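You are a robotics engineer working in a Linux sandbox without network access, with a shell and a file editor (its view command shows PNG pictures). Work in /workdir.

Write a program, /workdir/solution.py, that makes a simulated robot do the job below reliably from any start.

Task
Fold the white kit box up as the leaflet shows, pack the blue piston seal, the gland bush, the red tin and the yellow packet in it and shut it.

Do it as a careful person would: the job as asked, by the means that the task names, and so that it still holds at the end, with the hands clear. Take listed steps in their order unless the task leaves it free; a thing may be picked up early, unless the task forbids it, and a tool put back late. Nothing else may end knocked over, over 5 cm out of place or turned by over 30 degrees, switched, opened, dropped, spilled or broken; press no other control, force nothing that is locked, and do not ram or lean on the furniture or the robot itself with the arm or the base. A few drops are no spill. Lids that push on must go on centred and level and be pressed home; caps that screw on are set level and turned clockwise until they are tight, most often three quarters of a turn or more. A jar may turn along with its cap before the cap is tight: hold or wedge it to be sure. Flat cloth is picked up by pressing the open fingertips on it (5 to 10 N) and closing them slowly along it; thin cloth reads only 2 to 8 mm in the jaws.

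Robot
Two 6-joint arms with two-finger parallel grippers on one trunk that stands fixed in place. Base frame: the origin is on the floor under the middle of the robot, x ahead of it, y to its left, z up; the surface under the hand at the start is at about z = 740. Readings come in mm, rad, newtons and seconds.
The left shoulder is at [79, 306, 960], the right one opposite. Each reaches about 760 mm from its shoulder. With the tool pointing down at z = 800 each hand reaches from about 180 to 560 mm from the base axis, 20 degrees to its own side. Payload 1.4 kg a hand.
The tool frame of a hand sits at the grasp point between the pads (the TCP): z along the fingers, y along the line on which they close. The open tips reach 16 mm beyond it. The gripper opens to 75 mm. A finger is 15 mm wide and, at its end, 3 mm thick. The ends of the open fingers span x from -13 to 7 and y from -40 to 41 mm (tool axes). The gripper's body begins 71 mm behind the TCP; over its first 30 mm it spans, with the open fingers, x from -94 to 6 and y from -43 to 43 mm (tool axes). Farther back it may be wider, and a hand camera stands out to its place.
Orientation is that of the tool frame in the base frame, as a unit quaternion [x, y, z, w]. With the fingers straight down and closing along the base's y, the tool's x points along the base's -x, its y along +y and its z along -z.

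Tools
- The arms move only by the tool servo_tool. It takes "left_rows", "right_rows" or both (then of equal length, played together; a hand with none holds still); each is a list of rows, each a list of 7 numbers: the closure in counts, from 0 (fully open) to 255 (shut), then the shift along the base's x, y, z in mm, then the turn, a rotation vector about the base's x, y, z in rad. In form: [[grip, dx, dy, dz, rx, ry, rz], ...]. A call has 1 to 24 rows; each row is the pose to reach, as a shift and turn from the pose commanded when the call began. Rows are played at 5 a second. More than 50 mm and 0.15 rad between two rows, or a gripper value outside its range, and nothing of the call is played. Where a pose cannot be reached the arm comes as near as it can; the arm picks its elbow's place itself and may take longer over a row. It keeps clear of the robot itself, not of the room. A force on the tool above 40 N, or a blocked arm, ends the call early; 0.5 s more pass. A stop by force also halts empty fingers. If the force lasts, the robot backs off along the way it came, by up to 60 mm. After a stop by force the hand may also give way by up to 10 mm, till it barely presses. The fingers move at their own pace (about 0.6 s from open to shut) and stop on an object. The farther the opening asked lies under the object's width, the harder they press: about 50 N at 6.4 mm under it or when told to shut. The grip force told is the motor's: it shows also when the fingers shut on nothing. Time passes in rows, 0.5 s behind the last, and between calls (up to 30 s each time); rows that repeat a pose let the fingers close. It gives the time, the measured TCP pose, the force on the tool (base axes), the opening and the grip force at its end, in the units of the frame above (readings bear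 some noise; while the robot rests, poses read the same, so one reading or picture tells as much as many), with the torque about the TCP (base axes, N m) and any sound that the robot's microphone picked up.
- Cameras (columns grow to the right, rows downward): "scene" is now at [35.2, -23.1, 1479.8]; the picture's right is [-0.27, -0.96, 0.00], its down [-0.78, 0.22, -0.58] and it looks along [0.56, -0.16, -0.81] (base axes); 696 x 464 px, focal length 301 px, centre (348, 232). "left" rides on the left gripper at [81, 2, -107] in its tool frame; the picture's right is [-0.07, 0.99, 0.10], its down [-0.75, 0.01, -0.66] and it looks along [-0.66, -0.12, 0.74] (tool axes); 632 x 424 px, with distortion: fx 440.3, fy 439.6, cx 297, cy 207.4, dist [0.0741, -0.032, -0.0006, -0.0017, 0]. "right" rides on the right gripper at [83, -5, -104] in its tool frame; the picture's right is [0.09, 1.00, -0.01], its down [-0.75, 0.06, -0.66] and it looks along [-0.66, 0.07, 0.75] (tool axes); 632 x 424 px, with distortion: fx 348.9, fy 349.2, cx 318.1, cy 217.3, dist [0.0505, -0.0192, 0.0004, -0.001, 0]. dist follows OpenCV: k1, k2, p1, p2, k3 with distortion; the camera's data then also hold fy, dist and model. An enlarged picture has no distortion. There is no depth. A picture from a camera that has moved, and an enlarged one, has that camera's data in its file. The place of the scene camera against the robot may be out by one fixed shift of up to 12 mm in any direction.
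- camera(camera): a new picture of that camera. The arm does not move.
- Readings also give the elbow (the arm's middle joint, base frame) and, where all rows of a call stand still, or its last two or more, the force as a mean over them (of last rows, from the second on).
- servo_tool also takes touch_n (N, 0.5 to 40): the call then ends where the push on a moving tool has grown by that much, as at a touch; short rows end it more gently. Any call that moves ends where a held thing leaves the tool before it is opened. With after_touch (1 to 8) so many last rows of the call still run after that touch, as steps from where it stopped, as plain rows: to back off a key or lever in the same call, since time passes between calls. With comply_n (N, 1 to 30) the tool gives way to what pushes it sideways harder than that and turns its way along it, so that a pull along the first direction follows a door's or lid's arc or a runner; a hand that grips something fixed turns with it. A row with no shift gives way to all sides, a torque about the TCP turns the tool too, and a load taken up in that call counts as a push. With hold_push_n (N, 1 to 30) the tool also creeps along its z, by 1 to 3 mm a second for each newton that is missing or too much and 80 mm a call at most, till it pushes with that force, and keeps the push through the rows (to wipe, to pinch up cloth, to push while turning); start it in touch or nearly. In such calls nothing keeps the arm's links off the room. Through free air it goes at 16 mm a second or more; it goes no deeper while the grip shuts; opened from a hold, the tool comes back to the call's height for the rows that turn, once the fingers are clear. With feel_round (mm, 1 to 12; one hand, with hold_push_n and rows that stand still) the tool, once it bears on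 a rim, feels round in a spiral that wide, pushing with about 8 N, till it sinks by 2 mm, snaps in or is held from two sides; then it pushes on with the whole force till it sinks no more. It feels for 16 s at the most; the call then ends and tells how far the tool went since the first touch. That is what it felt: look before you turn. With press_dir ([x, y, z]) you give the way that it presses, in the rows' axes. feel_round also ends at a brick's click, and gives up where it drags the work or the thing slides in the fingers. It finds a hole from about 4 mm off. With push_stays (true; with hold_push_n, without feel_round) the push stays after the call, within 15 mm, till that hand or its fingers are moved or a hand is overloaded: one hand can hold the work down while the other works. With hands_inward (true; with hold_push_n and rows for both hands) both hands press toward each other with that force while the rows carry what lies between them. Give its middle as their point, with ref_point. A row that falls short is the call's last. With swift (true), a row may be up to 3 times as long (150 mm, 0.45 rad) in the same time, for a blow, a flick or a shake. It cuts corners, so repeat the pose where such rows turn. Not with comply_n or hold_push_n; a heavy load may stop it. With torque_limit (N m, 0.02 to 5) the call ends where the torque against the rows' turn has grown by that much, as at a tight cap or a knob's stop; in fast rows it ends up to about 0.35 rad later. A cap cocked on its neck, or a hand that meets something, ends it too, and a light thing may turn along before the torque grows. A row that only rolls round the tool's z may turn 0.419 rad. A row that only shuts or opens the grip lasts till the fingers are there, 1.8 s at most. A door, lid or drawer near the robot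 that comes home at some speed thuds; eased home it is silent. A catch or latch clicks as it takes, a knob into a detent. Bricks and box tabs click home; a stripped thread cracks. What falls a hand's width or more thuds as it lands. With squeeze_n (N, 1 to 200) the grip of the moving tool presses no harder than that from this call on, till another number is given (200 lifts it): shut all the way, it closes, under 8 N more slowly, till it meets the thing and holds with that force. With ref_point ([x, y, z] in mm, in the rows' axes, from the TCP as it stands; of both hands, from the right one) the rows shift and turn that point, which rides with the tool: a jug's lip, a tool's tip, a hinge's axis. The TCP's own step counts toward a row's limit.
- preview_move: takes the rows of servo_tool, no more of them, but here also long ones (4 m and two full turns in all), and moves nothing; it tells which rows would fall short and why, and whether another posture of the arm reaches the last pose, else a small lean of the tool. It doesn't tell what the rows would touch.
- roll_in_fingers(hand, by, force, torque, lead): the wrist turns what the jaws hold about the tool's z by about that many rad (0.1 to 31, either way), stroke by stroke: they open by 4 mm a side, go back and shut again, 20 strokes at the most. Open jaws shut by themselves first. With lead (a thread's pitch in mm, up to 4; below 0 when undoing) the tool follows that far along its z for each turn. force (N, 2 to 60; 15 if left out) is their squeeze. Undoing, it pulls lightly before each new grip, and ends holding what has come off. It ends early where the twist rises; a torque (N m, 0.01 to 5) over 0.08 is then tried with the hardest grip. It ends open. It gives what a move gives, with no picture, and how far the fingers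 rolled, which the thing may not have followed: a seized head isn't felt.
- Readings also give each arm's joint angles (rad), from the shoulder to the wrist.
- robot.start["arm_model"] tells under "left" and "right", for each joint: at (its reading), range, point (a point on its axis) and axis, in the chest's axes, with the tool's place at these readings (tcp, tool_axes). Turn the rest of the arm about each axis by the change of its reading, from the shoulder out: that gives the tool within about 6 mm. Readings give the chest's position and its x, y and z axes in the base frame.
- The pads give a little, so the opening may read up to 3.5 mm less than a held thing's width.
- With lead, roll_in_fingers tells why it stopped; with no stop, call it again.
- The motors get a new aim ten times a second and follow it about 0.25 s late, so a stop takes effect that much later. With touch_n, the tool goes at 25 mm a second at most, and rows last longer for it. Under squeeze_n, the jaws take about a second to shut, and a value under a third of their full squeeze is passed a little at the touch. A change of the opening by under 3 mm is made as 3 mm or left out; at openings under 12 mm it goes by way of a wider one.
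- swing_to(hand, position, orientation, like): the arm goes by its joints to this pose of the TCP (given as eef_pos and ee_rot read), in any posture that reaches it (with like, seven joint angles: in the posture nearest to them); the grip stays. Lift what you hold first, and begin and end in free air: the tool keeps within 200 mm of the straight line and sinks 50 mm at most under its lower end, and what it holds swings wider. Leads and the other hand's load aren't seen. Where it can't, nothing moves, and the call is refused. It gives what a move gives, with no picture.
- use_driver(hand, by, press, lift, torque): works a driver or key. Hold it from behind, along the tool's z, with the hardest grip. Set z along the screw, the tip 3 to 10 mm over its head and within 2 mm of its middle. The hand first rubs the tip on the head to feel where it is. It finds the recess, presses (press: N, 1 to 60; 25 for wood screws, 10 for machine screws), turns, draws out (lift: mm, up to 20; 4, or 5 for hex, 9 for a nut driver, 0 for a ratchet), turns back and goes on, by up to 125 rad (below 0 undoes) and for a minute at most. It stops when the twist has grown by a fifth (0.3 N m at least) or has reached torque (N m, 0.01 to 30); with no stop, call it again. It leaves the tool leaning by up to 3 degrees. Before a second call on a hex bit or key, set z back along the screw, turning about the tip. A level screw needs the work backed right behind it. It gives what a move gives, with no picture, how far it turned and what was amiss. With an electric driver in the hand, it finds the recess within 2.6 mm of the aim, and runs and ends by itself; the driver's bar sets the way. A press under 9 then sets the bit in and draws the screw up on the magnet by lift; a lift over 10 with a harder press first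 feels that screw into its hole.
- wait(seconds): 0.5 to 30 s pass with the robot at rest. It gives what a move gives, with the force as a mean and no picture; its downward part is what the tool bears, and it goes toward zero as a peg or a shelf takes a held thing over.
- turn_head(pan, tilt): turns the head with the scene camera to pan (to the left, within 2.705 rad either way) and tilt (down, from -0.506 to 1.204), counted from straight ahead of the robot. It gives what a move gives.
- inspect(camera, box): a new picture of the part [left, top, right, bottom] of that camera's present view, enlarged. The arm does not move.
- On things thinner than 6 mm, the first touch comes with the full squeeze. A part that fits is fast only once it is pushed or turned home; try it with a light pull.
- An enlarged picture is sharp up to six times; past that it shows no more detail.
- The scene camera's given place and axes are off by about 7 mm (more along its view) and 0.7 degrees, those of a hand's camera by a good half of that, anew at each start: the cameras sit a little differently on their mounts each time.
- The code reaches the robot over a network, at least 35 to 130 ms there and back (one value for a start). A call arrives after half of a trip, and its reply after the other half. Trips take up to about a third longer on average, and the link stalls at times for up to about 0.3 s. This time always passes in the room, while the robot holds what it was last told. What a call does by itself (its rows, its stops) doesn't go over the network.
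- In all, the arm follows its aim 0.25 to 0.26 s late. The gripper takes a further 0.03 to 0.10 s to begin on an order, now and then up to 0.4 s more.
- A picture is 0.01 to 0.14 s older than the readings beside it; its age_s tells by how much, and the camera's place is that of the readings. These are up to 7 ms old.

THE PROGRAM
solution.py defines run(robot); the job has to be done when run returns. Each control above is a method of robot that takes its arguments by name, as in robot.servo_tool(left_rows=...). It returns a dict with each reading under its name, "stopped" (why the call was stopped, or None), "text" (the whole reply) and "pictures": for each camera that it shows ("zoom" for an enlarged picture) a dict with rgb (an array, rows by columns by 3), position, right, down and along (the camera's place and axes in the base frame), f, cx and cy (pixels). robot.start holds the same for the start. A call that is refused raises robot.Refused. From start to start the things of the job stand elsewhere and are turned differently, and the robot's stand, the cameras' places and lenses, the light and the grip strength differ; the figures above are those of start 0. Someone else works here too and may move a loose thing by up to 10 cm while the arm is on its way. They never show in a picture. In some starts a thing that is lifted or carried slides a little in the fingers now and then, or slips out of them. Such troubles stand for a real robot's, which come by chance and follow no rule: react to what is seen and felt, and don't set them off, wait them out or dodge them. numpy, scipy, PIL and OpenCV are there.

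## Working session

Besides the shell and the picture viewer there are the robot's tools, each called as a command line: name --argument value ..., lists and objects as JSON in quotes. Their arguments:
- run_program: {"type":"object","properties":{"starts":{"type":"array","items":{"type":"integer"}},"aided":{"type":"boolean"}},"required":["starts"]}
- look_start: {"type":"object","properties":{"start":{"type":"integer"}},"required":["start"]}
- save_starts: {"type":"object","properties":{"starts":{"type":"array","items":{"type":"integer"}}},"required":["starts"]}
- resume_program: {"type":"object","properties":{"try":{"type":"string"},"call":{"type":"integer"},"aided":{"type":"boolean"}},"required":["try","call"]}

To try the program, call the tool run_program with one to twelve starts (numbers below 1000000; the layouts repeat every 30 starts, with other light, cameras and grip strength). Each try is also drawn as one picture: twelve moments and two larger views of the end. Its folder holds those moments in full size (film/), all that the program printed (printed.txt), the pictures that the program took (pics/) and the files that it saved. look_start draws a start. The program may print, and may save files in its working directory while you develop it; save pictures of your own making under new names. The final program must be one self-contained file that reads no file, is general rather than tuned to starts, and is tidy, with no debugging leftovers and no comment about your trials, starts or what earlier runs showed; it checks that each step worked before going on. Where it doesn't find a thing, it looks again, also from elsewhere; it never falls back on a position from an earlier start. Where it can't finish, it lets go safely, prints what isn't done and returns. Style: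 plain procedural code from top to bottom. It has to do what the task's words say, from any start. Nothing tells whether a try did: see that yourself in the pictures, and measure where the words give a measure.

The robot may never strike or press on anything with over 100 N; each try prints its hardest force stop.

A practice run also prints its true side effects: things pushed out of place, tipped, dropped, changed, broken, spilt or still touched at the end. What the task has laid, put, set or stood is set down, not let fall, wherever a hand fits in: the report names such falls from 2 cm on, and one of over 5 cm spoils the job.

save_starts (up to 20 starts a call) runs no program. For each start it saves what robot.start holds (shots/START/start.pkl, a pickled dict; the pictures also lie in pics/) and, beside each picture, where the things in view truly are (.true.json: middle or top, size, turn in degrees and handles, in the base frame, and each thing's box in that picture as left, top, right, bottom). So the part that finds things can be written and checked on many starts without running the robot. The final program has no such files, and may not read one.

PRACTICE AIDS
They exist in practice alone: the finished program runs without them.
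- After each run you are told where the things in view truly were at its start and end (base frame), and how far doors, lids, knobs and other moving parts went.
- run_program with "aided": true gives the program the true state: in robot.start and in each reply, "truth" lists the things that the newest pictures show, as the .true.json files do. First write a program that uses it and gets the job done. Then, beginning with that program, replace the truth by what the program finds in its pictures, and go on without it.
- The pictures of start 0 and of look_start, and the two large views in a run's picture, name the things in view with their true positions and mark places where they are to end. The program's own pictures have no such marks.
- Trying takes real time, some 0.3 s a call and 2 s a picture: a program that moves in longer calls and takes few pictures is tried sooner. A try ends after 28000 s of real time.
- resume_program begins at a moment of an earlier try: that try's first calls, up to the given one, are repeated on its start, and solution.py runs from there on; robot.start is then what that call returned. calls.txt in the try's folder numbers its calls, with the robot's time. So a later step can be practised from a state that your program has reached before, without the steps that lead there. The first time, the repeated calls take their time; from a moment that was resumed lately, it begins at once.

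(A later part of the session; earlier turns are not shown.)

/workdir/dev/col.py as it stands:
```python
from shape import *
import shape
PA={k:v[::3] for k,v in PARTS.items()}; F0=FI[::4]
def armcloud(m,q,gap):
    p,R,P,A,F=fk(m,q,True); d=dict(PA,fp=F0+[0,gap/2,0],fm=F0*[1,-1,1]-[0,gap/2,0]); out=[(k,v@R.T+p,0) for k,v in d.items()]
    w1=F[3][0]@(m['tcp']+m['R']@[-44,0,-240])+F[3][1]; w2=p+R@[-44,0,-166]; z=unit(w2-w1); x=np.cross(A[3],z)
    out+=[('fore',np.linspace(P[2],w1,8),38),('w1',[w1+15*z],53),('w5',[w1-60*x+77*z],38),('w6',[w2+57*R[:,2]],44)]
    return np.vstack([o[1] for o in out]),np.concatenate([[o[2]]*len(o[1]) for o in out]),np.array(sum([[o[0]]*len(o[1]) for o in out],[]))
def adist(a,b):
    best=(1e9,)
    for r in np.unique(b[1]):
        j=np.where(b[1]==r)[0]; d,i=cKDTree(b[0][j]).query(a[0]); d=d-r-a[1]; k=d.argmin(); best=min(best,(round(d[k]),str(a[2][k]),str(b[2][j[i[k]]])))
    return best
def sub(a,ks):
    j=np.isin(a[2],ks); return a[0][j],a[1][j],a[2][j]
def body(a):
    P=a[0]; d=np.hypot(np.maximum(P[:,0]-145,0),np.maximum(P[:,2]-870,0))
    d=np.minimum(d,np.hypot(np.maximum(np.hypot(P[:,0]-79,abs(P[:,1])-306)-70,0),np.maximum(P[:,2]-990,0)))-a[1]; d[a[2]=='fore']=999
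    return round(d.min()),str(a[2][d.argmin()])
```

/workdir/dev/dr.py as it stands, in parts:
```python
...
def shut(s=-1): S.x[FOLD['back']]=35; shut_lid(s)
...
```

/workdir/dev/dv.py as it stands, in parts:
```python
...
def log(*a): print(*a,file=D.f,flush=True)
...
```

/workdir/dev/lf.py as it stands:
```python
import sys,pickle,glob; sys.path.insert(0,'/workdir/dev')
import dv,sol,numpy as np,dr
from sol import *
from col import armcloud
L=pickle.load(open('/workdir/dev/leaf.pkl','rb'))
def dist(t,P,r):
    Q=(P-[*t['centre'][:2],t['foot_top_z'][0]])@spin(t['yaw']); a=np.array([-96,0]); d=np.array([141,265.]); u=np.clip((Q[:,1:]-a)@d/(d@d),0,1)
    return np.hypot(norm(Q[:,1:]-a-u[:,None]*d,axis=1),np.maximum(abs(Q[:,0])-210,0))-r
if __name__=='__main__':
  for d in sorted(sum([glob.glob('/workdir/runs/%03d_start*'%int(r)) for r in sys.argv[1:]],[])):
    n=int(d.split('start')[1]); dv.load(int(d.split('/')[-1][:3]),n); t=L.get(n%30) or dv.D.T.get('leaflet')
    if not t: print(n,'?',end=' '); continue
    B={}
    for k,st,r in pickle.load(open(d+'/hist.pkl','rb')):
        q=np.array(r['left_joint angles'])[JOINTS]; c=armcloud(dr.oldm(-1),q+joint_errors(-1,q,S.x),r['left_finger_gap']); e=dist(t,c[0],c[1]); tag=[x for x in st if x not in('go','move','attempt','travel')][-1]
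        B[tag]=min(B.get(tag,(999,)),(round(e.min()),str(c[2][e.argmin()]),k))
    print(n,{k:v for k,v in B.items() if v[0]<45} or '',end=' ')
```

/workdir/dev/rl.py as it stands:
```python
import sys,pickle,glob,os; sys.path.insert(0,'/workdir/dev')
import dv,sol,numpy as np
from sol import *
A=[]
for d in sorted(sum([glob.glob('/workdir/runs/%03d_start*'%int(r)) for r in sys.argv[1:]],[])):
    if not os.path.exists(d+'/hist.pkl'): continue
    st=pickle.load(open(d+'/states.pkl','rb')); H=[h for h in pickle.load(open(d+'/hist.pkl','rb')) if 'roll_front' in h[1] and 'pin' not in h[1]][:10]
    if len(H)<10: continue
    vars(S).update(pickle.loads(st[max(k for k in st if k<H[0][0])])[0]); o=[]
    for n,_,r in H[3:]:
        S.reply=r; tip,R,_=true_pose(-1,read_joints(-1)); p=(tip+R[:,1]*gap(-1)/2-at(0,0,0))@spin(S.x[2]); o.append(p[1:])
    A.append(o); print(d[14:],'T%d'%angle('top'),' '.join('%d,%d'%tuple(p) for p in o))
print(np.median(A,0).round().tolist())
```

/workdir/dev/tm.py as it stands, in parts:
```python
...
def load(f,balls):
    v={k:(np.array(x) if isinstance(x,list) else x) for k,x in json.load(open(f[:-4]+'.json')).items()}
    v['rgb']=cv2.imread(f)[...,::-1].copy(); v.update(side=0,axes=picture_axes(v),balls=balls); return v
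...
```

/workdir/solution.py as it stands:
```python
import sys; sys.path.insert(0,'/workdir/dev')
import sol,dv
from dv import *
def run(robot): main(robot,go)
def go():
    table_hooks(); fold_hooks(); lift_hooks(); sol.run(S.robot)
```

run_program --starts '[184,185,187,188,189,190,191,192,193,194,195,197]' --aided true

```text
start 184: the program ran to its end; ended at 1019 s after 1118 calls; force stops 0; side effects: none; picture: runs/127_start184/film.png
truly, at the start (base frame, mm): white kit box middle [497.0, 154.0, 745.0], turned 73.0 degrees; blue piston seal middle [431.0, -16.0, 753.0], turned -36.0 degrees; white kit box inside top [495.0, 155.0, 747.0], turned 73.0 degrees; gland bush middle [471.0, 398.0, 753.0], turned -109.0 degrees; red tin middle [373.0, 420.0, 753.0], turned 175.0 degrees; yellow packet middle [388.0, -164.0, 753.0], turned -157.0 degrees; white kit box right lid wing middle [344.0, 306.0, 745.0], turned to 0.0 degrees (shut 90.0, open 0.0); white kit box right back ear middle [438.0, 287.0, 745.0], turned to 0.0 degrees (shut 90.0, open 0.0); white kit box lid middle [317.0, 211.0, 745.0], turned to 0.0 degrees (shut 90.0, open 0.0); white kit box left back ear middle [372.0, 79.0, 745.0], turned to 0.0 degrees (shut 90.0, open 0.0); white kit box left lid wing middle [285.0, 117.0, 745.0], turned to 0.0 degrees (shut 90.0, open 0.0); white kit box lid flap middle [234.0, 237.0, 745.0], turned to 0.0 degrees (shut 90.0, open 0.0); white kit box back wall middle [404.0, 183.0, 745.0], turned to -0.0 degrees (shut 90.0, open 0.0); white kit box left side middle [464.0, 50.0, 745.0], turned to 0.0 degrees (shut 90.0, open 0.0); white kit box right side middle [529.0, 258.0, 745.0], turned to 0.0 degrees (shut 90.0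, open 0.0); white kit box left front ear middle [559.0, 21.0, 745.0], turned to -0.0 degrees (shut 90.0, open 0.0)
truly, at the end (base frame, mm): white kit box middle [338.0, 1.0, 745.0], turned -87.0 degrees; white kit box inside top [340.0, 1.0, 747.0], turned -87.0 degrees
truly, parts that move: white kit box right lid wing turns from 90 (shut) to 0 (open) degrees: 0 at the start, -1.3 to 172 on the way, 93.6 at the end; white kit box right back ear turns from 90 (shut) to 0 (open) degrees: 0 at the start, -78.8 to 172 on the way, 89.4 at the end; white kit box lid turns from 90 (shut) to 0 (open) degrees: 0 at the start, -0.4 to 95.4 on the way, 95.3 at the end; white kit box left back ear turns from 90 (shut) to 0 (open) degrees: 0 at the start, -78.6 to 172 on the way, 89.5 at the end; white kit box left lid wing turns from 90 (shut) to 0 (open) degrees: 0 at the start, 0 to 172 on the way, 93.4 at the end; white kit box lid flap turns from 90 (shut) to 0 (open) degrees: 0 at the start, -1.3 to 124.1 on the way, 84.3 at the end; white kit box back wall turns from 90 (shut) to 0 (open) degrees: -0 at the start, -1.6 to 90.5 on the way, 87.4 at the end; white kit box left side turns from 90 (shut) to 0 (open) degrees: 0 at the start, 0 to 160.9 on the way, 91.6 at the end

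start 185: the program ran to its end; ended at 770 s after 821 calls; force stops 0; side effects: none; picture: runs/127_start185/film.png
truly, at the start (base frame, mm): white kit box middle [364.0, -9.0, 742.0], turned -87.0 degrees; blue piston seal middle [398.0, -228.0, 748.0], turned -38.0 degrees; white kit box inside top [365.0, -9.0, 743.0], turned -87.0 degrees; gland bush middle [378.0, 236.0, 749.0], turned 70.0 degrees; red tin middle [339.0, -319.0, 749.0], turned -112.0 degrees; yellow packet middle [260.0, 240.0, 750.0], turned 56.0 degrees; white kit box left side middle [359.0, 100.0, 742.0], turned to 0.0 degrees (shut 90.0, open 0.0); white kit box left front ear middle [260.0, 96.0, 742.0], turned to -0.0 degrees (shut 90.0, open 0.0); white kit box front wall middle [267.0, -13.0, 742.0], turned to -0.0 degrees (shut 90.0, open 0.0); white kit box wall top middle [241.0, -14.0, 742.0], turned to -0.0 degrees (shut 90.0, open 0.0); white kit box left back ear middle [455.0, 104.0, 742.0], turned to 0.0 degrees (shut 90.0, open 0.0); white kit box inner wall middle [216.0, -15.0, 742.0], turned to 0.0 degrees (shut 90.0, open 0.0); white kit box right front ear middle [270.0, -122.0, 742.0], turned to -0.0 degrees (shut 90.0, open 0.0); white kit box right side middle [369.0, -118.0, 742.0], turned to 0.0 degrees (shut 90.0, open 0.0); white kit box back wall middle [460.0, -4.0, 742.0], turned to -0.0 degrees (shut 90.0, open 0.0); white kit box right back ear middle [465.0, -113.0, 742.0], turned to 0.0 degrees (shut 90.0, open 0.0)
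truly, at the end (base frame, mm): white kit box middle [331.0, -99.0, 742.0], turned -87.0 degrees; white kit box inside top [333.0, -99.0, 743.0], turned -87.0 degrees; white kit box right side middle [335.0, -185.0, 764.0], turned to 91.6 degrees (shut 90.0, open 0.0); white kit box right lid wing middle [340.0, -179.0, 767.0], turned to 96.1 degrees (shut 90.0, open 0.0); leaflet middle [627.0, 431.0, 873.0], turned -72.0 degrees
truly, parts that move: white kit box left side turns from 90 (shut) to 0 (open) degrees: 0 at the start, 0 to 160.8 on the way, 91.2 at the end; white kit box left front ear turns from 90 (shut) to 0 (open) degrees: -0 at the start, -77.9 to 172 on the way, 89.6 at the end; white kit box front wall turns from 90 (shut) to 0 (open) degrees: -0 at the start, -0.1 to 90.6 on the way, 89.4 at the end; white kit box wall top turns from 90 (shut) to 0 (open) degrees: -0 at the start, -0 to 99 on the way, 92.1 at the end; white kit box left back ear turns from 90 (shut) to 0 (open) degrees: 0 at the start, -77.9 to 172 on the way, 89.4 at the end; white kit box inner wall turns from 90 (shut) to 0 (open) degrees: 0 at the start, -5.6 to 109.9 on the way, 86.9 at the end; white kit box right front ear turns from 90 (shut) to 0 (open) degrees: -0 at the start, -78.9 to 172 on the way, 89.6 at the end; white kit box right side turns from 90 (shut) to 0 (open) degrees: 0 at the start, 0 to 161.1 on the way, 91.6 at the end

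start 187: the program ran to its end; ended at 821 s after 912 calls; force stops 0; side effects: none; picture: runs/127_start187/film.png
truly, at the start (base frame, mm): white kit box middle [395.0, 98.0, 736.0], turned -67.0 degrees; blue piston seal middle [466.0, 350.0, 743.0], turned -120.0 degrees; white kit box inside top [396.0, 99.0, 738.0], turned -67.0 degrees; gland bush middle [522.0, -118.0, 744.0], turned 108.0 degrees; red tin middle [441.0, -296.0, 744.0], turned -18.0 degrees; yellow packet middle [288.0, 335.0, 743.0], turned -64.0 degrees; white kit box right front ear middle [345.0, -41.0, 736.0], turned to -0.0 degrees (shut 90.0, open 0.0); white kit box wall top middle [281.0, 51.0, 736.0], turned to -0.0 degrees (shut 90.0, open 0.0); white kit box inner wall middle [258.0, 41.0, 736.0], turned to 0.0 degrees (shut 90.0, open 0.0); white kit box front wall middle [305.0, 61.0, 736.0], turned to -0.0 degrees (shut 90.0, open 0.0); white kit box right side middle [437.0, -3.0, 736.0], turned to 0.0 degrees (shut 90.0, open 0.0); white kit box left side middle [352.0, 199.0, 736.0], turned to 0.0 degrees (shut 90.0, open 0.0); white kit box left front ear middle [261.0, 160.0, 736.0], turned to -0.0 degrees (shut 90.0, open 0.0); white kit box left back ear middle [441.0, 236.0, 736.0], turned to 0.0 degrees (shut 90.0, open 0.0); white kit box right back ear middle [525.0, 35.0, 736.0], turned to 0.0 degrees (shut 90.0, open 0.0); white kit box back wall middle [484.0, 135.0, 736.0], turned to -0.0 degrees (shut 90.0, open 0.0)
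truly, at the end (base frame, mm): white kit box middle [345.0, 6.0, 736.0], turned -94.0 degrees; white kit box inside top [346.0, 6.0, 738.0], turned -94.0 degrees
truly, parts that move: white kit box right front ear turns from 90 (shut) to 0 (open) degrees: -0 at the start, -78.9 to 172 on the way, 89.6 at the end; white kit box wall top turns from 90 (shut) to 0 (open) degrees: -0 at the start, -0 to 97.8 on the way, 85.2 at the end; white kit box inner wall turns from 90 (shut) to 0 (open) degrees: 0 at the start, -1.4 to 109.3 on the way, 93.9 at the end; white kit box front wall turns from 90 (shut) to 0 (open) degrees: -0 at the start, -0 to 90.6 on the way, 89.4 at the end; white kit box right side turns from 90 (shut) to 0 (open) degrees: 0 at the start, 0 to 161.1 on the way, 89.6 at the end; white kit box left side turns from 90 (shut) to 0 (open) degrees: 0 at the start, 0 to 160.7 on the way, 91.2 at the end; white kit box left front ear turns from 90 (shut) to 0 (open) degrees: -0 at the start, -77.6 to 172 on the way, 89.6 at the end; white kit box left back ear turns from 90 (shut) to 0 (open) degrees: 0 at the start, -77.6 to 172 on the way, 89.6 at the end

start 188: the program ran to its end; ended at 828 s after 826 calls; force stops 0; side effects: none; picture: runs/127_start188/film.png
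truly, at the start (base frame, mm): white kit box middle [431.0, -131.0, 741.0], turned -125.0 degrees; blue piston seal middle [392.0, -398.0, 748.0], turned -106.0 degrees; white kit box inside top [432.0, -132.0, 743.0], turned -125.0 degrees; gland bush middle [601.0, 164.0, 749.0], turned -126.0 degrees; red tin middle [261.0, -395.0, 748.0], turned -157.0 degrees; yellow packet middle [437.0, 134.0, 749.0], turned 112.0 degrees; white kit box right side middle [368.0, -220.0, 741.0], turned to 0.0 degrees (shut 90.0, open 0.0); white kit box right back ear middle [446.0, -275.0, 741.0], turned to 0.0 degrees (shut 90.0, open 0.0); white kit box right front ear middle [287.0, -162.0, 741.0], turned to -0.0 degrees (shut 90.0, open 0.0); white kit box right lid wing middle [530.0, -322.0, 741.0], turned to 0.0 degrees (shut 90.0, open 0.0); white kit box back wall middle [510.0, -186.0, 741.0], turned to -0.0 degrees (shut 90.0, open 0.0); white kit box front wall middle [352.0, -75.0, 741.0], turned to -0.0 degrees (shut 90.0, open 0.0); white kit box wall top middle [331.0, -60.0, 741.0], turned to -0.0 degrees (shut 90.0, open 0.0); white kit box inner wall middle [310.0, -45.0, 741.0], turned to 0.0 degrees (shut 90.0, open 0.0); white kit box lid middle [585.0, -239.0, 741.0], turned to 0.0 degrees (shut 90.0, open 0.0); white kit box left side middle [494.0, -41.0, 741.0], turned to 0.0 degrees (shut 90.0, open 0.0)
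truly, at the end (base frame, mm): white kit box middle [339.0, -54.0, 741.0], turned -89.0 degrees; white kit box inside top [341.0, -54.0, 743.0], turned -89.0 degrees
truly, parts that move: white kit box right side turns from 90 (shut) to 0 (open) degrees: 0 at the start, 0 to 161.3 on the way, 90.2 at the end; white kit box right back ear turns from 90 (shut) to 0 (open) degrees: 0 at the start, -78.9 to 172 on the way, 89.4 at the end; white kit box right front ear turns from 90 (shut) to 0 (open) degrees: -0 at the start, -78.9 to 172 on the way, 89.6 at the end; white kit box right lid wing turns from 90 (shut) to 0 (open) degrees: 0 at the start, 0 to 172 on the way, 94.2 at the end; white kit box back wall turns from 90 (shut) to 0 (open) degrees: -0 at the start, -1.1 to 90.5 on the way, 90.5 at the end; white kit box front wall turns from 90 (shut) to 0 (open) degrees: -0 at the start, -0 to 90.6 on the way, 89.4 at the end; white kit box wall top turns from 90 (shut) to 0 (open) degrees: -0 at the start, -0 to 97.9 on the way, 86.1 at the end; white kit box inner wall turns from 90 (shut) to 0 (open) degrees: 0 at the start, -5.8 to 99.4 on the way, 93 at the end

start 189: the program ran to its end; ended at 850 s after 931 calls; force stops 0; side effects: none; picture: runs/127_start189/film.png
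truly, at the start (base frame, mm): white kit box middle [419.0, 44.0, 732.0], turned -111.0 degrees; blue piston seal middle [437.0, 294.0, 738.0], turned 130.0 degrees; white kit box inside top [421.0, 44.0, 733.0], turned -111.0 degrees; gland bush middle [467.0, 411.0, 739.0], turned -11.0 degrees; red tin middle [279.0, -161.0, 739.0], turned -141.0 degrees; yellow packet middle [423.0, -193.0, 740.0], turned -115.0 degrees; white kit box left front ear middle [366.0, 182.0, 732.0], turned to -0.0 degrees (shut 90.0, open 0.0); white kit box inner wall middle [281.0, 98.0, 732.0], turned to 0.0 degrees (shut 90.0, open 0.0); white kit box wall top middle [305.0, 89.0, 732.0], turned to -0.0 degrees (shut 90.0, open 0.0); white kit box front wall middle [329.0, 80.0, 732.0], turned to -0.0 degrees (shut 90.0, open 0.0); white kit box left side middle [459.0, 146.0, 732.0], turned to 0.0 degrees (shut 90.0, open 0.0); white kit box right front ear middle [287.0, -21.0, 732.0], turned to -0.0 degrees (shut 90.0, open 0.0); white kit box left back ear middle [548.0, 111.0, 732.0], turned to 0.0 degrees (shut 90.0, open 0.0); white kit box back wall middle [509.0, 9.0, 732.0], turned to -0.0 degrees (shut 90.0, open 0.0); white kit box right side middle [379.0, -57.0, 732.0], turned to 0.0 degrees (shut 90.0, open 0.0); white kit box left lid wing middle [633.0, 67.0, 732.0], turned to 0.0 degrees (shut 90.0, open 0.0)
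truly, at the end (base frame, mm): white kit box middle [333.0, 3.0, 732.0], turned -92.0 degrees; white kit box inside top [335.0, 3.0, 733.0], turned -92.0 degrees
truly, parts that move: white kit box left front ear turns from 90 (shut) to 0 (open) degrees: -0 at the start, -76.9 to 172 on the way, 89.6 at the end; white kit box inner wall turns from 90 (shut) to 0 (open) degrees: 0 at the start, -7.4 to 109.3 on the way, 94.4 at the end; white kit box wall top turns from 90 (shut) to 0 (open) degrees: -0 at the start, -0 to 97.9 on the way, 84.6 at the end; white kit box front wall turns from 90 (shut) to 0 (open) degrees: -0 at the start, -0 to 90.5 on the way, 89.4 at the end; white kit box left side turns from 90 (shut) to 0 (open) degrees: 0 at the start, 0 to 160.5 on the way, 90.8 at the end; white kit box right front ear turns from 90 (shut) to 0 (open) degrees: -0 at the start, -78.7 to 172 on the way, 89.6 at the end; white kit box left back ear turns from 90 (shut) to 0 (open) degrees: 0 at the start, -76.8 to 172 on the way, 89.4 at the end; white kit box back wall turns from 90 (shut) to 0 (open) degrees: -0 at the start, -1.1 to 90.5 on the way, 87.4 at the end

start 190: the program ran to its end; ended at 828 s after 880 calls; force stops 0; side effects: none; picture: runs/127_start190/film.png
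truly, at the start (base frame, mm): white kit box middle [329.0, 61.0, 735.0], turned -87.0 degrees; blue piston seal middle [423.0, 333.0, 743.0], turned 120.0 degrees; white kit box inside top [331.0, 61.0, 736.0], turned -87.0 degrees; gland bush middle [264.0, 235.0, 742.0], turned 155.0 degrees; red tin middle [439.0, -266.0, 743.0], turned 148.0 degrees; yellow packet middle [643.0, -187.0, 743.0], turned -12.0 degrees; white kit box left side middle [323.0, 170.0, 735.0], turned to 0.0 degrees (shut 90.0, open 0.0); white kit box left back ear middle [419.0, 175.0, 735.0], turned to 0.0 degrees (shut 90.0, open 0.0); white kit box left front ear middle [224.0, 165.0, 735.0], turned to -0.0 degrees (shut 90.0, open 0.0); white kit box back wall middle [426.0, 67.0, 735.0], turned to -0.0 degrees (shut 90.0, open 0.0); white kit box left lid wing middle [514.0, 171.0, 735.0], turned to 0.0 degrees (shut 90.0, open 0.0); white kit box front wall middle [232.0, 56.0, 735.0], turned to -0.0 degrees (shut 90.0, open 0.0); white kit box wall top middle [206.0, 55.0, 735.0], turned to -0.0 degrees (shut 90.0, open 0.0); white kit box lid middle [517.0, 72.0, 735.0], turned to -0.0 degrees (shut 90.0, open 0.0); white kit box inner wall middle [181.0, 53.0, 735.0], turned to -0.0 degrees (shut 90.0, open 0.0); white kit box right side middle [335.0, -48.0, 735.0], turned to 0.0 degrees (shut 90.0, open 0.0)
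truly, at the end (base frame, mm): white kit box middle [341.0, 2.0, 735.0], turned -94.0 degrees; white kit box inside top [343.0, 2.0, 736.0], turned -94.0 degrees
truly, parts that move: white kit box left side turns from 90 (shut) to 0 (open) degrees: 0 at the start, 0 to 160.8 on the way, 91.6 at the end; white kit box left back ear turns from 90 (shut) to 0 (open) degrees: 0 at the start, -78 to 172 on the way, 89.5 at the end; white kit box left front ear turns from 90 (shut) to 0 (open) degrees: -0 at the start, -78 to 172 on the way, 89.6 at the end; white kit box back wall turns from 90 (shut) to 0 (open) degrees: -0 at the start, -0.9 to 90.5 on the way, 89.3 at the end; white kit box left lid wing turns from 90 (shut) to 0 (open) degrees: 0 at the start, 0 to 172 on the way, 96.4 at the end; white kit box front wall turns from 90 (shut) to 0 (open) degrees: -0 at the start, -0 to 90.6 on the way, 89.4 at the end; white kit box wall top turns from 90 (shut) to 0 (open) degrees: -0 at the start, -0 to 98 on the way, 88.7 at the end; white kit box lid turns from 90 (shut) to 0 (open) degrees: -0 at the start, -0.8 to 95.3 on the way, 95.3 at the end

start 191: the program ran to its end; ended at 798 s after 880 calls; force stops 0; side effects: none; picture: runs/127_start191/film.png
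truly, at the start (base frame, mm): white kit box middle [448.0, -66.0, 750.0], turned -123.0 degrees; blue piston seal middle [576.0, 135.0, 756.0], turned -129.0 degrees; white kit box inside top [449.0, -67.0, 752.0], turned -123.0 degrees; gland bush middle [542.0, 288.0, 758.0], turned 174.0 degrees; red tin middle [295.0, -173.0, 758.0], turned -42.0 degrees; yellow packet middle [344.0, -364.0, 757.0], turned -32.0 degrees; white kit box right side middle [389.0, -158.0, 750.0], turned to 0.0 degrees (shut 90.0, open 0.0); white kit box right front ear middle [306.0, -105.0, 750.0], turned to -0.0 degrees (shut 90.0, open 0.0); white kit box inner wall middle [323.0, 13.0, 750.0], turned to 0.0 degrees (shut 90.0, open 0.0); white kit box left front ear middle [423.0, 79.0, 750.0], turned to -0.0 degrees (shut 90.0, open 0.0); white kit box wall top middle [345.0, 0.0, 750.0], turned to -0.0 degrees (shut 90.0, open 0.0); white kit box right back ear middle [470.0, -210.0, 750.0], turned to 0.0 degrees (shut 90.0, open 0.0); white kit box front wall middle [366.0, -14.0, 750.0], turned to -0.0 degrees (shut 90.0, open 0.0); white kit box back wall middle [529.0, -118.0, 750.0], turned to -0.0 degrees (shut 90.0, open 0.0); white kit box left side middle [507.0, 26.0, 750.0], turned to 0.0 degrees (shut 90.0, open 0.0); white kit box right lid wing middle [556.0, -253.0, 750.0], turned to 0.0 degrees (shut 90.0, open 0.0)
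truly, at the end (base frame, mm): white kit box middle [350.0, -59.0, 750.0], turned -89.0 degrees; white kit box inside top [352.0, -59.0, 752.0], turned -89.0 degrees
truly, parts that move: white kit box right side turns from 90 (shut) to 0 (open) degrees: 0 at the start, 0 to 161.3 on the way, 90.4 at the end; white kit box right front ear turns from 90 (shut) to 0 (open) degrees: -0 at the start, -78.9 to 172 on the way, 89.6 at the end; white kit box inner wall turns from 90 (shut) to 0 (open) degrees: 0 at the start, -6.9 to 109.4 on the way, 94 at the end; white kit box left front ear turns from 90 (shut) to 0 (open) degrees: -0 at the start, -78.9 to 172 on the way, 89.6 at the end; white kit box wall top turns from 90 (shut) to 0 (open) degrees: -0 at the start, -0 to 97.8 on the way, 85 at the end; white kit box right back ear turns from 90 (shut) to 0 (open) degrees: 0 at the start, -78.9 to 172 on the way, 89.4 at the end; white kit box front wall turns from 90 (shut) to 0 (open) degrees: -0 at the start, -0 to 90.5 on the way, 89.4 at the end; white kit box back wall turns from 90 (shut) to 0 (open) degrees: -0 at the start, -1.1 to 90.5 on the way, 90.2 at the end

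start 192: the program ran to its end; ended at 944 s after 1044 calls; force stops 0; side effects: none; picture: runs/127_start192/film.png
truly, at the start (base frame, mm): white kit box middle [499.0, -54.0, 737.0], turned -133.0 degrees; blue piston seal middle [356.0, 259.0, 744.0], turned 32.0 degrees; white kit box inside top [500.0, -56.0, 738.0], turned -133.0 degrees; gland bush middle [395.0, -311.0, 744.0], turned 101.0 degrees; red tin middle [392.0, -195.0, 744.0], turned -14.0 degrees; yellow packet middle [583.0, 235.0, 744.0], turned -151.0 degrees; white kit box right front ear middle [352.0, -67.0, 737.0], turned to -0.0 degrees (shut 90.0, open 0.0); white kit box right side middle [424.0, -135.0, 737.0], turned to 0.0 degrees (shut 90.0, open 0.0); white kit box front wall middle [428.0, 11.0, 737.0], turned to -0.0 degrees (shut 90.0, open 0.0); white kit box wall top middle [409.0, 29.0, 737.0], turned to -0.0 degrees (shut 90.0, open 0.0); white kit box inner wall middle [390.0, 46.0, 737.0], turned to 0.0 degrees (shut 90.0, open 0.0); white kit box right back ear middle [495.0, -200.0, 737.0], turned to 0.0 degrees (shut 90.0, open 0.0); white kit box back wall middle [570.0, -120.0, 737.0], turned to -0.0 degrees (shut 90.0, open 0.0); white kit box right lid wing middle [572.0, -257.0, 737.0], turned to 0.0 degrees (shut 90.0, open 0.0); white kit box left front ear middle [500.0, 93.0, 737.0], turned to -0.0 degrees (shut 90.0, open 0.0); white kit box left side middle [573.0, 26.0, 737.0], turned to 0.0 degrees (shut 90.0, open 0.0)
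truly, at the end (base frame, mm): white kit box middle [338.0, -39.0, 737.0], turned -88.0 degrees; white kit box inside top [340.0, -39.0, 738.0], turned -88.0 degrees
truly, parts that move: white kit box right front ear turns from 90 (shut) to 0 (open) degrees: -0 at the start, -78.9 to 172 on the way, 89.6 at the end; white kit box right side turns from 90 (shut) to 0 (open) degrees: 0 at the start, 0 to 161 on the way, 90.2 at the end; white kit box front wall turns from 90 (shut) to 0 (open) degrees: -0 at the start, -0 to 90.6 on the way, 89.4 at the end; white kit box wall top turns from 90 (shut) to 0 (open) degrees: -0 at the start, -0.6 to 98.1 on the way, 85.8 at the end; white kit box inner wall turns from 90 (shut) to 0 (open) degrees: 0 at the start, -5.5 to 103.3 on the way, 93.3 at the end; white kit box right back ear turns from 90 (shut) to 0 (open) degrees: 0 at the start, -78.9 to 172 on the way, 89.4 at the end; white kit box back wall turns from 90 (shut) to 0 (open) degrees: -0 at the start, -1.2 to 90.5 on the way, 88.9 at the end; white kit box right lid wing turns from 90 (shut) to 0 (open) degrees: 0 at the start, -1.2 to 172 on the way, 94 at the end

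start 193: the program ran to its end; ended at 800 s after 905 calls; force stops 0; side effects: none; picture: runs/127_start193/film.png
truly, at the start (base frame, mm): white kit box middle [424.0, 150.0, 733.0], turned -95.0 degrees; blue piston seal middle [497.0, -66.0, 740.0], turned -130.0 degrees; white kit box inside top [425.0, 150.0, 734.0], turned -95.0 degrees; gland bush middle [626.0, -230.0, 741.0], turned 37.0 degrees; red tin middle [446.0, 320.0, 740.0], turned 114.0 degrees; yellow packet middle [374.0, 341.0, 740.0], turned 163.0 degrees; white kit box left front ear middle [334.0, 268.0, 733.0], turned to -0.0 degrees (shut 90.0, open 0.0); white kit box inner wall middle [276.0, 163.0, 733.0], turned to 0.0 degrees (shut 90.0, open 0.0); white kit box wall top middle [301.0, 161.0, 733.0], turned to -0.0 degrees (shut 90.0, open 0.0); white kit box front wall middle [327.0, 159.0, 733.0], turned to -0.0 degrees (shut 90.0, open 0.0); white kit box left side middle [433.0, 259.0, 733.0], turned to 0.0 degrees (shut 90.0, open 0.0); white kit box right front ear middle [315.0, 50.0, 733.0], turned to -0.0 degrees (shut 90.0, open 0.0); white kit box left back ear middle [529.0, 251.0, 733.0], turned to 0.0 degrees (shut 90.0, open 0.0); white kit box right side middle [414.0, 42.0, 733.0], turned to 0.0 degrees (shut 90.0, open 0.0); white kit box back wall middle [520.0, 142.0, 733.0], turned to -0.0 degrees (shut 90.0, open 0.0); white kit box right back ear middle [510.0, 34.0, 733.0], turned to 0.0 degrees (shut 90.0, open 0.0)
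truly, at the end (base frame, mm): white kit box middle [333.0, -7.0, 733.0], turned -89.0 degrees; white kit box inside top [334.0, -7.0, 734.0], turned -89.0 degrees
truly, parts that move: white kit box left front ear turns from 90 (shut) to 0 (open) degrees: -0 at the start, -78.9 to 172 on the way, 89.6 at the end; white kit box inner wall turns from 90 (shut) to 0 (open) degrees: 0 at the start, -7.3 to 109.7 on the way, 95.2 at the end; white kit box wall top turns from 90 (shut) to 0 (open) degrees: -0 at the start, -0.1 to 98.4 on the way, 83.9 at the end; white kit box front wall turns from 90 (shut) to 0 (open) degrees: -0 at the start, -0 to 90.6 on the way, 89.4 at the end; white kit box left side turns from 90 (shut) to 0 (open) degrees: 0 at the start, 0 to 161.4 on the way, 90.6 at the end; white kit box right front ear turns from 90 (shut) to 0 (open) degrees: -0 at the start, -78.9 to 172 on the way, 89.6 at the end; white kit box left back ear turns from 90 (shut) to 0 (open) degrees: 0 at the start, -78.9 to 172 on the way, 89.4 at the end; white kit box right side turns from 90 (shut) to 0 (open) degrees: 0 at the start, 0 to 161.3 on the way, 90 at the end

start 194: the program ran to its end; ended at 933 s after 1050 calls; force stops 0; side effects: none; picture: runs/127_start194/film.png
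truly, at the start (base frame, mm): white kit box middle [331.0, 111.0, 741.0], turned -123.0 degrees; blue piston seal middle [339.0, -203.0, 749.0], turned 74.0 degrees; white kit box inside top [332.0, 110.0, 743.0], turned -123.0 degrees; gland bush middle [321.0, 300.0, 749.0], turned 29.0 degrees; red tin middle [272.0, -127.0, 749.0], turned 7.0 degrees; yellow packet middle [195.0, 356.0, 750.0], turned -120.0 degrees; white kit box left front ear middle [306.0, 256.0, 741.0], turned to -0.0 degrees (shut 90.0, open 0.0); white kit box left side middle [390.0, 203.0, 741.0], turned to 0.0 degrees (shut 90.0, open 0.0); white kit box right side middle [271.0, 19.0, 741.0], turned to 0.0 degrees (shut 90.0, open 0.0); white kit box right back ear middle [352.0, -33.0, 741.0], turned to 0.0 degrees (shut 90.0, open 0.0); white kit box front wall middle [249.0, 164.0, 741.0], turned to 0.0 degrees (shut 90.0, open 0.0); white kit box wall top middle [228.0, 178.0, 741.0], turned to 0.0 degrees (shut 90.0, open 0.0); white kit box inner wall middle [206.0, 191.0, 741.0], turned to 0.0 degrees (shut 90.0, open 0.0); white kit box right front ear middle [188.0, 73.0, 741.0], turned to -0.0 degrees (shut 90.0, open 0.0); white kit box back wall middle [412.0, 58.0, 742.0], turned to 0.0 degrees (shut 90.0, open 0.0); white kit box right lid wing middle [437.0, -76.0, 741.0], turned to 0.0 degrees (shut 90.0, open 0.0)
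truly, at the end (base frame, mm): white kit box middle [341.0, -87.0, 741.0], turned -90.0 degrees; white kit box inside top [343.0, -87.0, 743.0], turned -90.0 degrees; leaflet middle [597.0, 467.0, 873.0], turned -87.0 degrees; white kit box right side middle [341.0, -173.0, 764.0], turned to 90.0 degrees (shut 90.0, open 0.0); white kit box right lid wing middle [346.0, -168.0, 766.0], turned to 93.6 degrees (shut 90.0, open 0.0)
truly, parts that move: white kit box left front ear turns from 90 (shut) to 0 (open) degrees: -0 at the start, -78.9 to 172 on the way, 89.6 at the end; white kit box left side turns from 90 (shut) to 0 (open) degrees: 0 at the start, 0 to 161.3 on the way, 91.2 at the end; white kit box right side turns from 90 (shut) to 0 (open) degrees: 0 at the start, 0 to 161.2 on the way, 90 at the end; white kit box right back ear turns from 90 (shut) to 0 (open) degrees: 0 at the start, -78.9 to 172 on the way, 89.4 at the end; white kit box front wall turns from 90 (shut) to 0 (open) degrees: 0 at the start, -0.1 to 90.6 on the way, 89.4 at the end; white kit box wall top turns from 90 (shut) to 0 (open) degrees: 0 at the start, -0.1 to 98.3 on the way, 84.3 at the end; white kit box inner wall turns from 90 (shut) to 0 (open) degrees: 0 at the start, -5.9 to 109.4 on the way, 94.7 at the end; white kit box right front ear turns from 90 (shut) to 0 (open) degrees: -0 at the start, -78.9 to 172 on the way, 89.6 at the end

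start 195: the program ran to its end; ended at 903 s after 945 calls; force stops 0; side effects: none; picture: runs/127_start195/film.png
truly, at the start (base frame, mm): white kit box middle [458.0, -31.0, 745.0], turned -83.0 degrees; blue piston seal middle [506.0, -234.0, 752.0], turned -96.0 degrees; white kit box inside top [460.0, -31.0, 747.0], turned -83.0 degrees; gland bush middle [306.0, -209.0, 753.0], turned 132.0 degrees; red tin middle [461.0, 220.0, 753.0], turned 10.0 degrees; yellow packet middle [341.0, 167.0, 752.0], turned 103.0 degrees; white kit box left front ear middle [346.0, 65.0, 745.0], turned to -0.0 degrees (shut 90.0, open 0.0); white kit box left side middle [445.0, 77.0, 745.0], turned to 0.0 degrees (shut 90.0, open 0.0); white kit box right front ear middle [372.0, -151.0, 745.0], turned to -0.0 degrees (shut 90.0, open 0.0); white kit box inner wall middle [311.0, -49.0, 745.0], turned to 0.0 degrees (shut 90.0, open 0.0); white kit box wall top middle [336.0, -46.0, 745.0], turned to -0.0 degrees (shut 90.0, open 0.0); white kit box front wall middle [362.0, -43.0, 745.0], turned to -0.0 degrees (shut 90.0, open 0.0); white kit box left back ear middle [540.0, 89.0, 745.0], turned to 0.0 degrees (shut 90.0, open 0.0); white kit box right side middle [471.0, -139.0, 745.0], turned to 0.0 degrees (shut 90.0, open 0.0); white kit box back wall middle [554.0, -19.0, 745.0], turned to -0.0 degrees (shut 90.0, open 0.0); white kit box left lid wing middle [636.0, 90.0, 745.0], turned to 0.0 degrees (shut 90.0, open 0.0)
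truly, at the end (base frame, mm): white kit box middle [328.0, -2.0, 745.0], turned -86.0 degrees; white kit box inside top [330.0, -2.0, 747.0], turned -86.0 degrees
truly, parts that move: white kit box left front ear turns from 90 (shut) to 0 (open) degrees: -0 at the start, -78.4 to 172 on the way, 89.6 at the end; white kit box left side turns from 90 (shut) to 0 (open) degrees: 0 at the start, 0 to 160.9 on the way, 91.6 at the end; white kit box right front ear turns from 90 (shut) to 0 (open) degrees: -0 at the start, -78.2 to 172 on the way, 89.6 at the end; white kit box inner wall turns from 90 (shut) to 0 (open) degrees: 0 at the start, -2.1 to 109.1 on the way, 93.6 at the end; white kit box wall top turns from 90 (shut) to 0 (open) degrees: -0 at the start, -0.5 to 97.9 on the way, 85.4 at the end; white kit box front wall turns from 90 (shut) to 0 (open) degrees: -0 at the start, -0.1 to 90.6 on the way, 89.4 at the end; white kit box left back ear turns from 90 (shut) to 0 (open) degrees: 0 at the start, -78.3 to 172 on the way, 89.5 at the end; white kit box right side turns from 90 (shut) to 0 (open) degrees: 0 at the start, 0 to 160.8 on the way, 90 at the end

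start 197: the program ran to its end; ended at 781 s after 880 calls; force stops 0; side effects: none; picture: runs/127_start197/film.png
truly, at the start (base frame, mm): white kit box middle [394.0, -47.0, 732.0], turned -108.0 degrees; blue piston seal middle [377.0, -275.0, 739.0], turned -141.0 degrees; white kit box inside top [396.0, -48.0, 733.0], turned -108.0 degrees; gland bush middle [367.0, 194.0, 739.0], turned 61.0 degrees; red tin middle [480.0, 137.0, 740.0], turned -126.0 degrees; yellow packet middle [298.0, -251.0, 740.0], turned 111.0 degrees; white kit box right side middle [362.0, -151.0, 732.0], turned to 0.0 degrees (shut 90.0, open 0.0); white kit box right front ear middle [267.0, -121.0, 732.0], turned to -0.0 degrees (shut 90.0, open 0.0); white kit box right back ear middle [453.0, -180.0, 732.0], turned to 0.0 degrees (shut 90.0, open 0.0); white kit box front wall middle [302.0, -18.0, 732.0], turned to -0.0 degrees (shut 90.0, open 0.0); white kit box back wall middle [487.0, -76.0, 732.0], turned to -0.0 degrees (shut 90.0, open 0.0); white kit box left front ear middle [333.0, 87.0, 732.0], turned to -0.0 degrees (shut 90.0, open 0.0); white kit box inner wall middle [253.0, -3.0, 732.0], turned to 0.0 degrees (shut 90.0, open 0.0); white kit box wall top middle [277.0, -10.0, 732.0], turned to -0.0 degrees (shut 90.0, open 0.0); white kit box right lid wing middle [547.0, -199.0, 732.0], turned to 0.0 degrees (shut 90.0, open 0.0); white kit box left side middle [427.0, 57.0, 732.0], turned to 0.0 degrees (shut 90.0, open 0.0)
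truly, at the end (base frame, mm): white kit box middle [333.0, -11.0, 732.0], turned -86.0 degrees; white kit box inside top [335.0, -11.0, 733.0], turned -86.0 degrees
truly, parts that move: white kit box right side turns from 90 (shut) to 0 (open) degrees: 0 at the start, 0 to 161 on the way, 90.1 at the end; white kit box right front ear turns from 90 (shut) to 0 (open) degrees: -0 at the start, -78.7 to 172 on the way, 89.6 at the end; white kit box right back ear turns from 90 (shut) to 0 (open) degrees: 0 at the start, -78.6 to 172 on the way, 89.4 at the end; white kit box front wall turns from 90 (shut) to 0 (open) degrees: -0 at the start, -0.1 to 90.6 on the way, 89.4 at the end; white kit box back wall turns from 90 (shut) to 0 (open) degrees: -0 at the start, -1.2 to 90.5 on the way, 89.2 at the end; white kit box left front ear turns from 90 (shut) to 0 (open) degrees: -0 at the start, -77.5 to 172 on the way, 89.6 at the end; white kit box inner wall turns from 90 (shut) to 0 (open) degrees: 0 at the start, -1.7 to 99.9 on the way, 87.6 at the end; white kit box wall top turns from 90 (shut) to 0 (open) degrees: -0 at the start, -0 to 97.8 on the way, 91.5 at the end
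```

```bash
cd /workdir && cp dev/sol.py solution.py; cat > dev/nm.py <<'E'
"""near misses: how often each action ran beyond its usual count, and what was printed"""
import sys,glob,re,collections,os,pickle
usual=dict(slide=7,lift_side=4,fold_side=2,fold_ears=2,lift_front=2,crease_top=1,raise_front=1,roll_front=1,latch_front=1,tip_box=1,raise_lid=1,take_lid=1,twist_wings=1,twist_flap=1,lay_lid=2,fold_wing=2,shut_lid=1,leave_edge=0,draw_off=0,lay_flat=0,let_go=0,draw_near=2,sweep_out=1)
for d in sorted(sum([glob.glob('/workdir/runs/%03d_start*'%int(r)) for r in sys.argv[1:]],[])):
    c=collections.Counter(); P=[]; last=None
    for n,st,r in pickle.load(open(d+'/hist.pkl','rb')):
        k=next((x for x in st if x in usual),None)
        if k!=last and k: c[k]+=1
        last=k
    for l in open(d+'/log.txt'):
        if l.startswith('PRINT'): P.append(l[6:].strip().replace('The box is folded, packed and shut.','OK').replace(' is not in the jaws',' lost')[:90])
    print(d[14:],{k:c[k] for k in usual if c[k]>usual[k]},'|'.join(P))
E
python3 dev/nm.py 121 123 125 127; timeout 300 python3 dev/rl.py 127; timeout 400 python3 dev/lf2.py 125 127 | grep "{\|moved [1-9]"
```

```text
121_start156 {'raise_front': 2} OK
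121_start177 {} OK
121_start183 {} OK
121_start186 {} OK
121_start216 {'roll_front': 4, 'latch_front': 3, 'let_go': 2} advance_blank: the red tin lost|advance_blank: the red tin lost|OK
123_start164 {'sweep_out': 2} OK
123_start170 {'let_go': 1} Gave up because the blank does not slide to its place. Not done: fold the box, pack the bl
123_start172 {} OK
125_start170 {} OK
125_start173 {'raise_front': 2} OK
125_start174 {} OK
125_start175 {'raise_front': 2, 'let_go': 1} carry_in: the blue piston seal lost|OK
125_start176 {'lift_front': 3, 'raise_front': 2} OK
125_start178 {'let_go': 1} advance_blank: the gland bush lost|OK
125_start179 {'raise_front': 2, 'let_go': 1} advance_blank: the blue piston seal lost|OK
125_start180 {} OK
125_start181 {'lift_front': 3, 'let_go': 1} fold_wing: stopped in row 3 (left hand): the force on the tool passed its limit at 40 N (t|OK
125_start182 {} OK
127_start184 {'let_go': 2} advance_blank: the red tin lost|carry_in: the gland bush lost|OK
127_start185 {'raise_front': 2} OK
127_start187 {} OK
127_start188 {} OK
127_start189 {'let_go': 1} carry_in: the yellow packet lost|OK
127_start190 {} OK
127_start191 {} OK
127_start192 {'lift_front': 3} OK
127_start193 {} OK
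127_start194 {'sweep_out': 2} OK
127_start195 {'lift_front': 3} OK
127_start197 {'raise_front': 2} OK
127_start184 T26 -63,80 -46,72 -33,59 -31,36 -35,30 -46,18 -46,14
127_start185 T27 -61,79 -45,72 -33,58 -32,37 -35,29 -46,17 -45,12
127_start187 T29 -61,79 -45,71 -33,58 -31,37 -36,28 -45,16 -47,11
127_start188 T23 -64,80 -48,75 -32,60 -31,35 -35,29 -48,15 -47,10
127_start189 T31 -60,78 -42,71 -32,60 -32,38 -35,31 -51,15 -47,10
127_start190 T26 -63,79 -47,72 -32,56 -31,39 -36,30 -47,17 -46,11
127_start191 T32 -58,78 -39,70 -30,59 -31,38 -35,30 -52,9 -47,8
127_start192 T28 -60,78 -43,72 -31,62 -31,38 -35,28 -47,13 -46,8
127_start193 T27 -60,79 -44,72 -33,59 -32,38 -36,29 -49,15 -47,11
127_start194 T28 -61,78 -44,71 -31,58 -31,39 -35,30 -49,15 -47,11
127_start195 T33 -58,77 -44,69 -30,58 -29,40 -35,29 -49,15 -46,9
127_start197 T32 -58,78 -40,69 -28,60 -30,40 -35,29 -48,15 -47,11
[[-61.0, 79.0], [-45.0, 72.0], [-33.0, 59.0], [-32.0, 39.0], [-36.0, 30.0], [-49.0, 15.0], [-47.0, 11.0]]
125_start176 26 moved 0 [18] {'calibrate': (8, 'fp', 182), 'crank': (18, 'body', 594), 'twist_wings': (19, 'w5', 548), 'fold_wing': (14, 'fp', 592)}
127_start184 4 moved 33 [18] 
127_start194 14 moved 2 [9, 18] 
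127_start197 17 moved 0 [9, 18] {'calibrate': (20, 'fp', 146)}
```

```bash
cd /workdir && python3 - <<'E'
import pickle
for d in ('127_start184','127_start194'):
    last=None;ln=None
    for n,st,r in pickle.load(open(f'runs/{d}/hist.pkl','rb')):
        T={t['name']:t for t in r.get('truth',[])}
        if 'leaflet' in T:
            c=(T['leaflet']['centre'],T['leaflet']['yaw'])
            if c!=last: print(d,'prev seen',ln,'now',n,st[-3:],c,T.get('white kit box',{}).get('centre'),T.get('white kit box',{}).get('yaw'))
            last=c;ln=n
E
grep "slide\|blank" runs/127_start184/log.txt | cut -c1-80 | head -24
```

```text
127_start184 prev seen None now 28 ['look_closely', 'travel', 'go'] ([674.0, 562.0, 876.0], -73.0) [497.0, 154.0, 745.0] 73.0
127_start184 prev seen 182 now 880 ['look_closely', 'travel', 'go'] ([705.0, 573.0, 876.0], -65.0) [341.0, -1.0, 745.0] -87.0
127_start194 prev seen None now 2 ['run', 'survey', 'clear_view'] ([595.0, 466.0, 873.0], -88.0) [331.0, 111.0, 741.0] -123.0
127_start194 prev seen 174 now 182 ['stand_back', 'travel', 'go'] ([597.0, 467.0, 873.0], -87.0) [398.0, 25.0, 742.0] -106.0
5 blank 0.96 [504.9 153.1  72.3]
PRINT advance_blank: the red tin is not in the jaws
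59 blank 0.95 [500.5 150.1  72.1]
192 slide None [520.5 110.1  72.1]
194 blank 0.95 [525.9 104.1  69.2]
202 slide 210 [553.9 135.9  27.9]
204 blank 0.96 [586.6 174.6  29.4]
216 slide None [486.6  34.6  29.4]
218 blank 0.95 [495.6  53.   21.5]
226 slide 210 [535.8  54.3 -17.7]
228 blank 0.96 [603.3  60.7  -8.7]
240 slide None [483.3  40.7  -8.7]
242 blank 0.97 [477.   45.9 -14.9]
254 slide 210 [511.   21.9 -55.4]
256 blank 0.95 [542.2   6.1 -51.6]
268 slide -90 [505.  133.9 -96. ]
270 blank 0.94 [505.8 163.1 -88.3]
280 slide -90 [506.7 186.8 -96. ]
282 blank 0.95 [509.  195.8 -95.7]
294 slide None [430.    0.  -95.7]
296 blank 0.94 [436.7  27.4 -92.6]
308 slide None [430.    0.  -92.6]
310 blank 0.95 [429.9   0.6 -92. ]
```

```bash
cd /workdir && cmp solution.py dev/sol.py && echo same; cat dev/lf.py | cut -c1-260 | head -20; cat dev/lf2.py | cut -c1-260; python3 - <<'E'
import sys,pickle,cv2,numpy as np
V=pickle.load(open('runs/127_start184/views.pkl','rb'))
W=[v for v in V if v['side']==0 and v['f']<400 and 50<v['n']<300]
ims=[]
for v in W[:9]:
    im=cv2.resize(cv2.imdecode(v['rgb'],1)[40:300,60:440,::-1],None,fx=1.5,fy=1.5,interpolation=cv2.INTER_CUBIC); cv2.putText(im,str(v['n']),(4,22),0,.8,(0,255,0),2); ims.append(im)
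while len(ims)%3: ims.append(0*ims[0])
cv2.imwrite('/tmp/a.png',np.vstack([np.hstack(ims[i:i+3]) for i in range(0,len(ims),3)]))
E
```

```text
same
import sys,pickle,glob; sys.path.insert(0,'/workdir/dev')
import dv,sol,numpy as np,dr
from sol import *
from col import armcloud
L=pickle.load(open('/workdir/dev/leaf.pkl','rb'))
def dist(t,P,r):
    Q=(P-[*t['centre'][:2],t['foot_top_z'][0]])@spin(t['yaw']); a=np.array([-96,0]); d=np.array([141,265.]); u=np.clip((Q[:,1:]-a)@d/(d@d),0,1)
    return np.hypot(norm(Q[:,1:]-a-u[:,None]*d,axis=1),np.maximum(abs(Q[:,0])-210,0))-r
if __name__=='__main__':
  for d in sorted(sum([glob.glob('/workdir/runs/%03d_start*'%int(r)) for r in sys.argv[1:]],[])):
    n=int(d.split('start')[1]); dv.load(int(d.split('/')[-1][:3]),n); t=L.get(n%30) or dv.D.T.get('leaflet')
    if not t: print(n,'?',end=' '); continue
    B={}
    for k,st,r in pickle.load(open(d+'/hist.pkl','rb')):
        q=np.array(r['left_joint angles'])[JOINTS]; c=armcloud(dr.oldm(-1),q+joint_errors(-1,q,S.x),r['left_finger_gap']); e=dist(t,c[0],c[1]); tag=[x for x in st if x not in('go','move','attempt','travel')][-1]
        B[tag]=min(B.get(tag,(999,)),(round(e.min()),str(c[2][e.argmin()]),k))
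    print(n,{k:v for k,v in B.items() if v[0]<45} or '',end=' ')
import sys,os; sys.path.insert(0,'/workdir/dev')
from lf import *
for d in sorted(sum([glob.glob('/workdir/runs/%03d_start*'%int(r)) for r in sys.argv[1:]],[])):
    if not os.path.exists(d+'/hist.pkl'): continue
    n=int(d.split('start')[1]); st=pickle.load(open(d+'/states.pkl','rb')); vars(S).update(pickle.loads(st[max(st)])[0]); H=pickle.load(open(d+'/hist.pkl','rb'))
    ts=[x for k,_,r in H for x in r.get('truth',[]) if x['name']=='leaflet']; t=ts[0] if ts else L.get(n%30)
    neg=sorted({round(deg(np.arcsin(-true_pose(s,np.array(r[HAND[s]+'_joint angles'])[JOINTS])[1][2,0]))/9)*9 for k,stk,r in H if stk[-1:] and 'put' in stk and 'set_aside' in stk for s in HAND if r[HAND[s]+'_finger_gap']<55})
    if not t: print(d[14:],n%30,'?',neg); continue
    B={}; q0=None
    for k,stk,r in H:
        q=np.array(r['left_joint angles'])[JOINTS]; tag=([x for x in stk if x not in('go','move','attempt','travel','g','call')] or [''])[-1]
        if q0 is not None and abs(q-q0).max()>.01:
            for p in np.linspace(q0,q,2+int(abs(q-q0).max()/.15))[1:]:
                c=armcloud(dr.oldm(-1),p+joint_errors(-1,p,S.x),r['left_finger_gap']); e=dist(t,c[0],c[1])
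                B[tag]=min(B.get(tag,(999,)),(round(e.min()),str(c[2][e.argmin()]),k))
        q0=q
    print(d[14:],n%30,'moved',round(norm(np.subtract(ts[0]['centre'],ts[-1]['centre']))) if ts else '?',neg,{k:v for k,v in B.items() if v[0]<25} or '')
```

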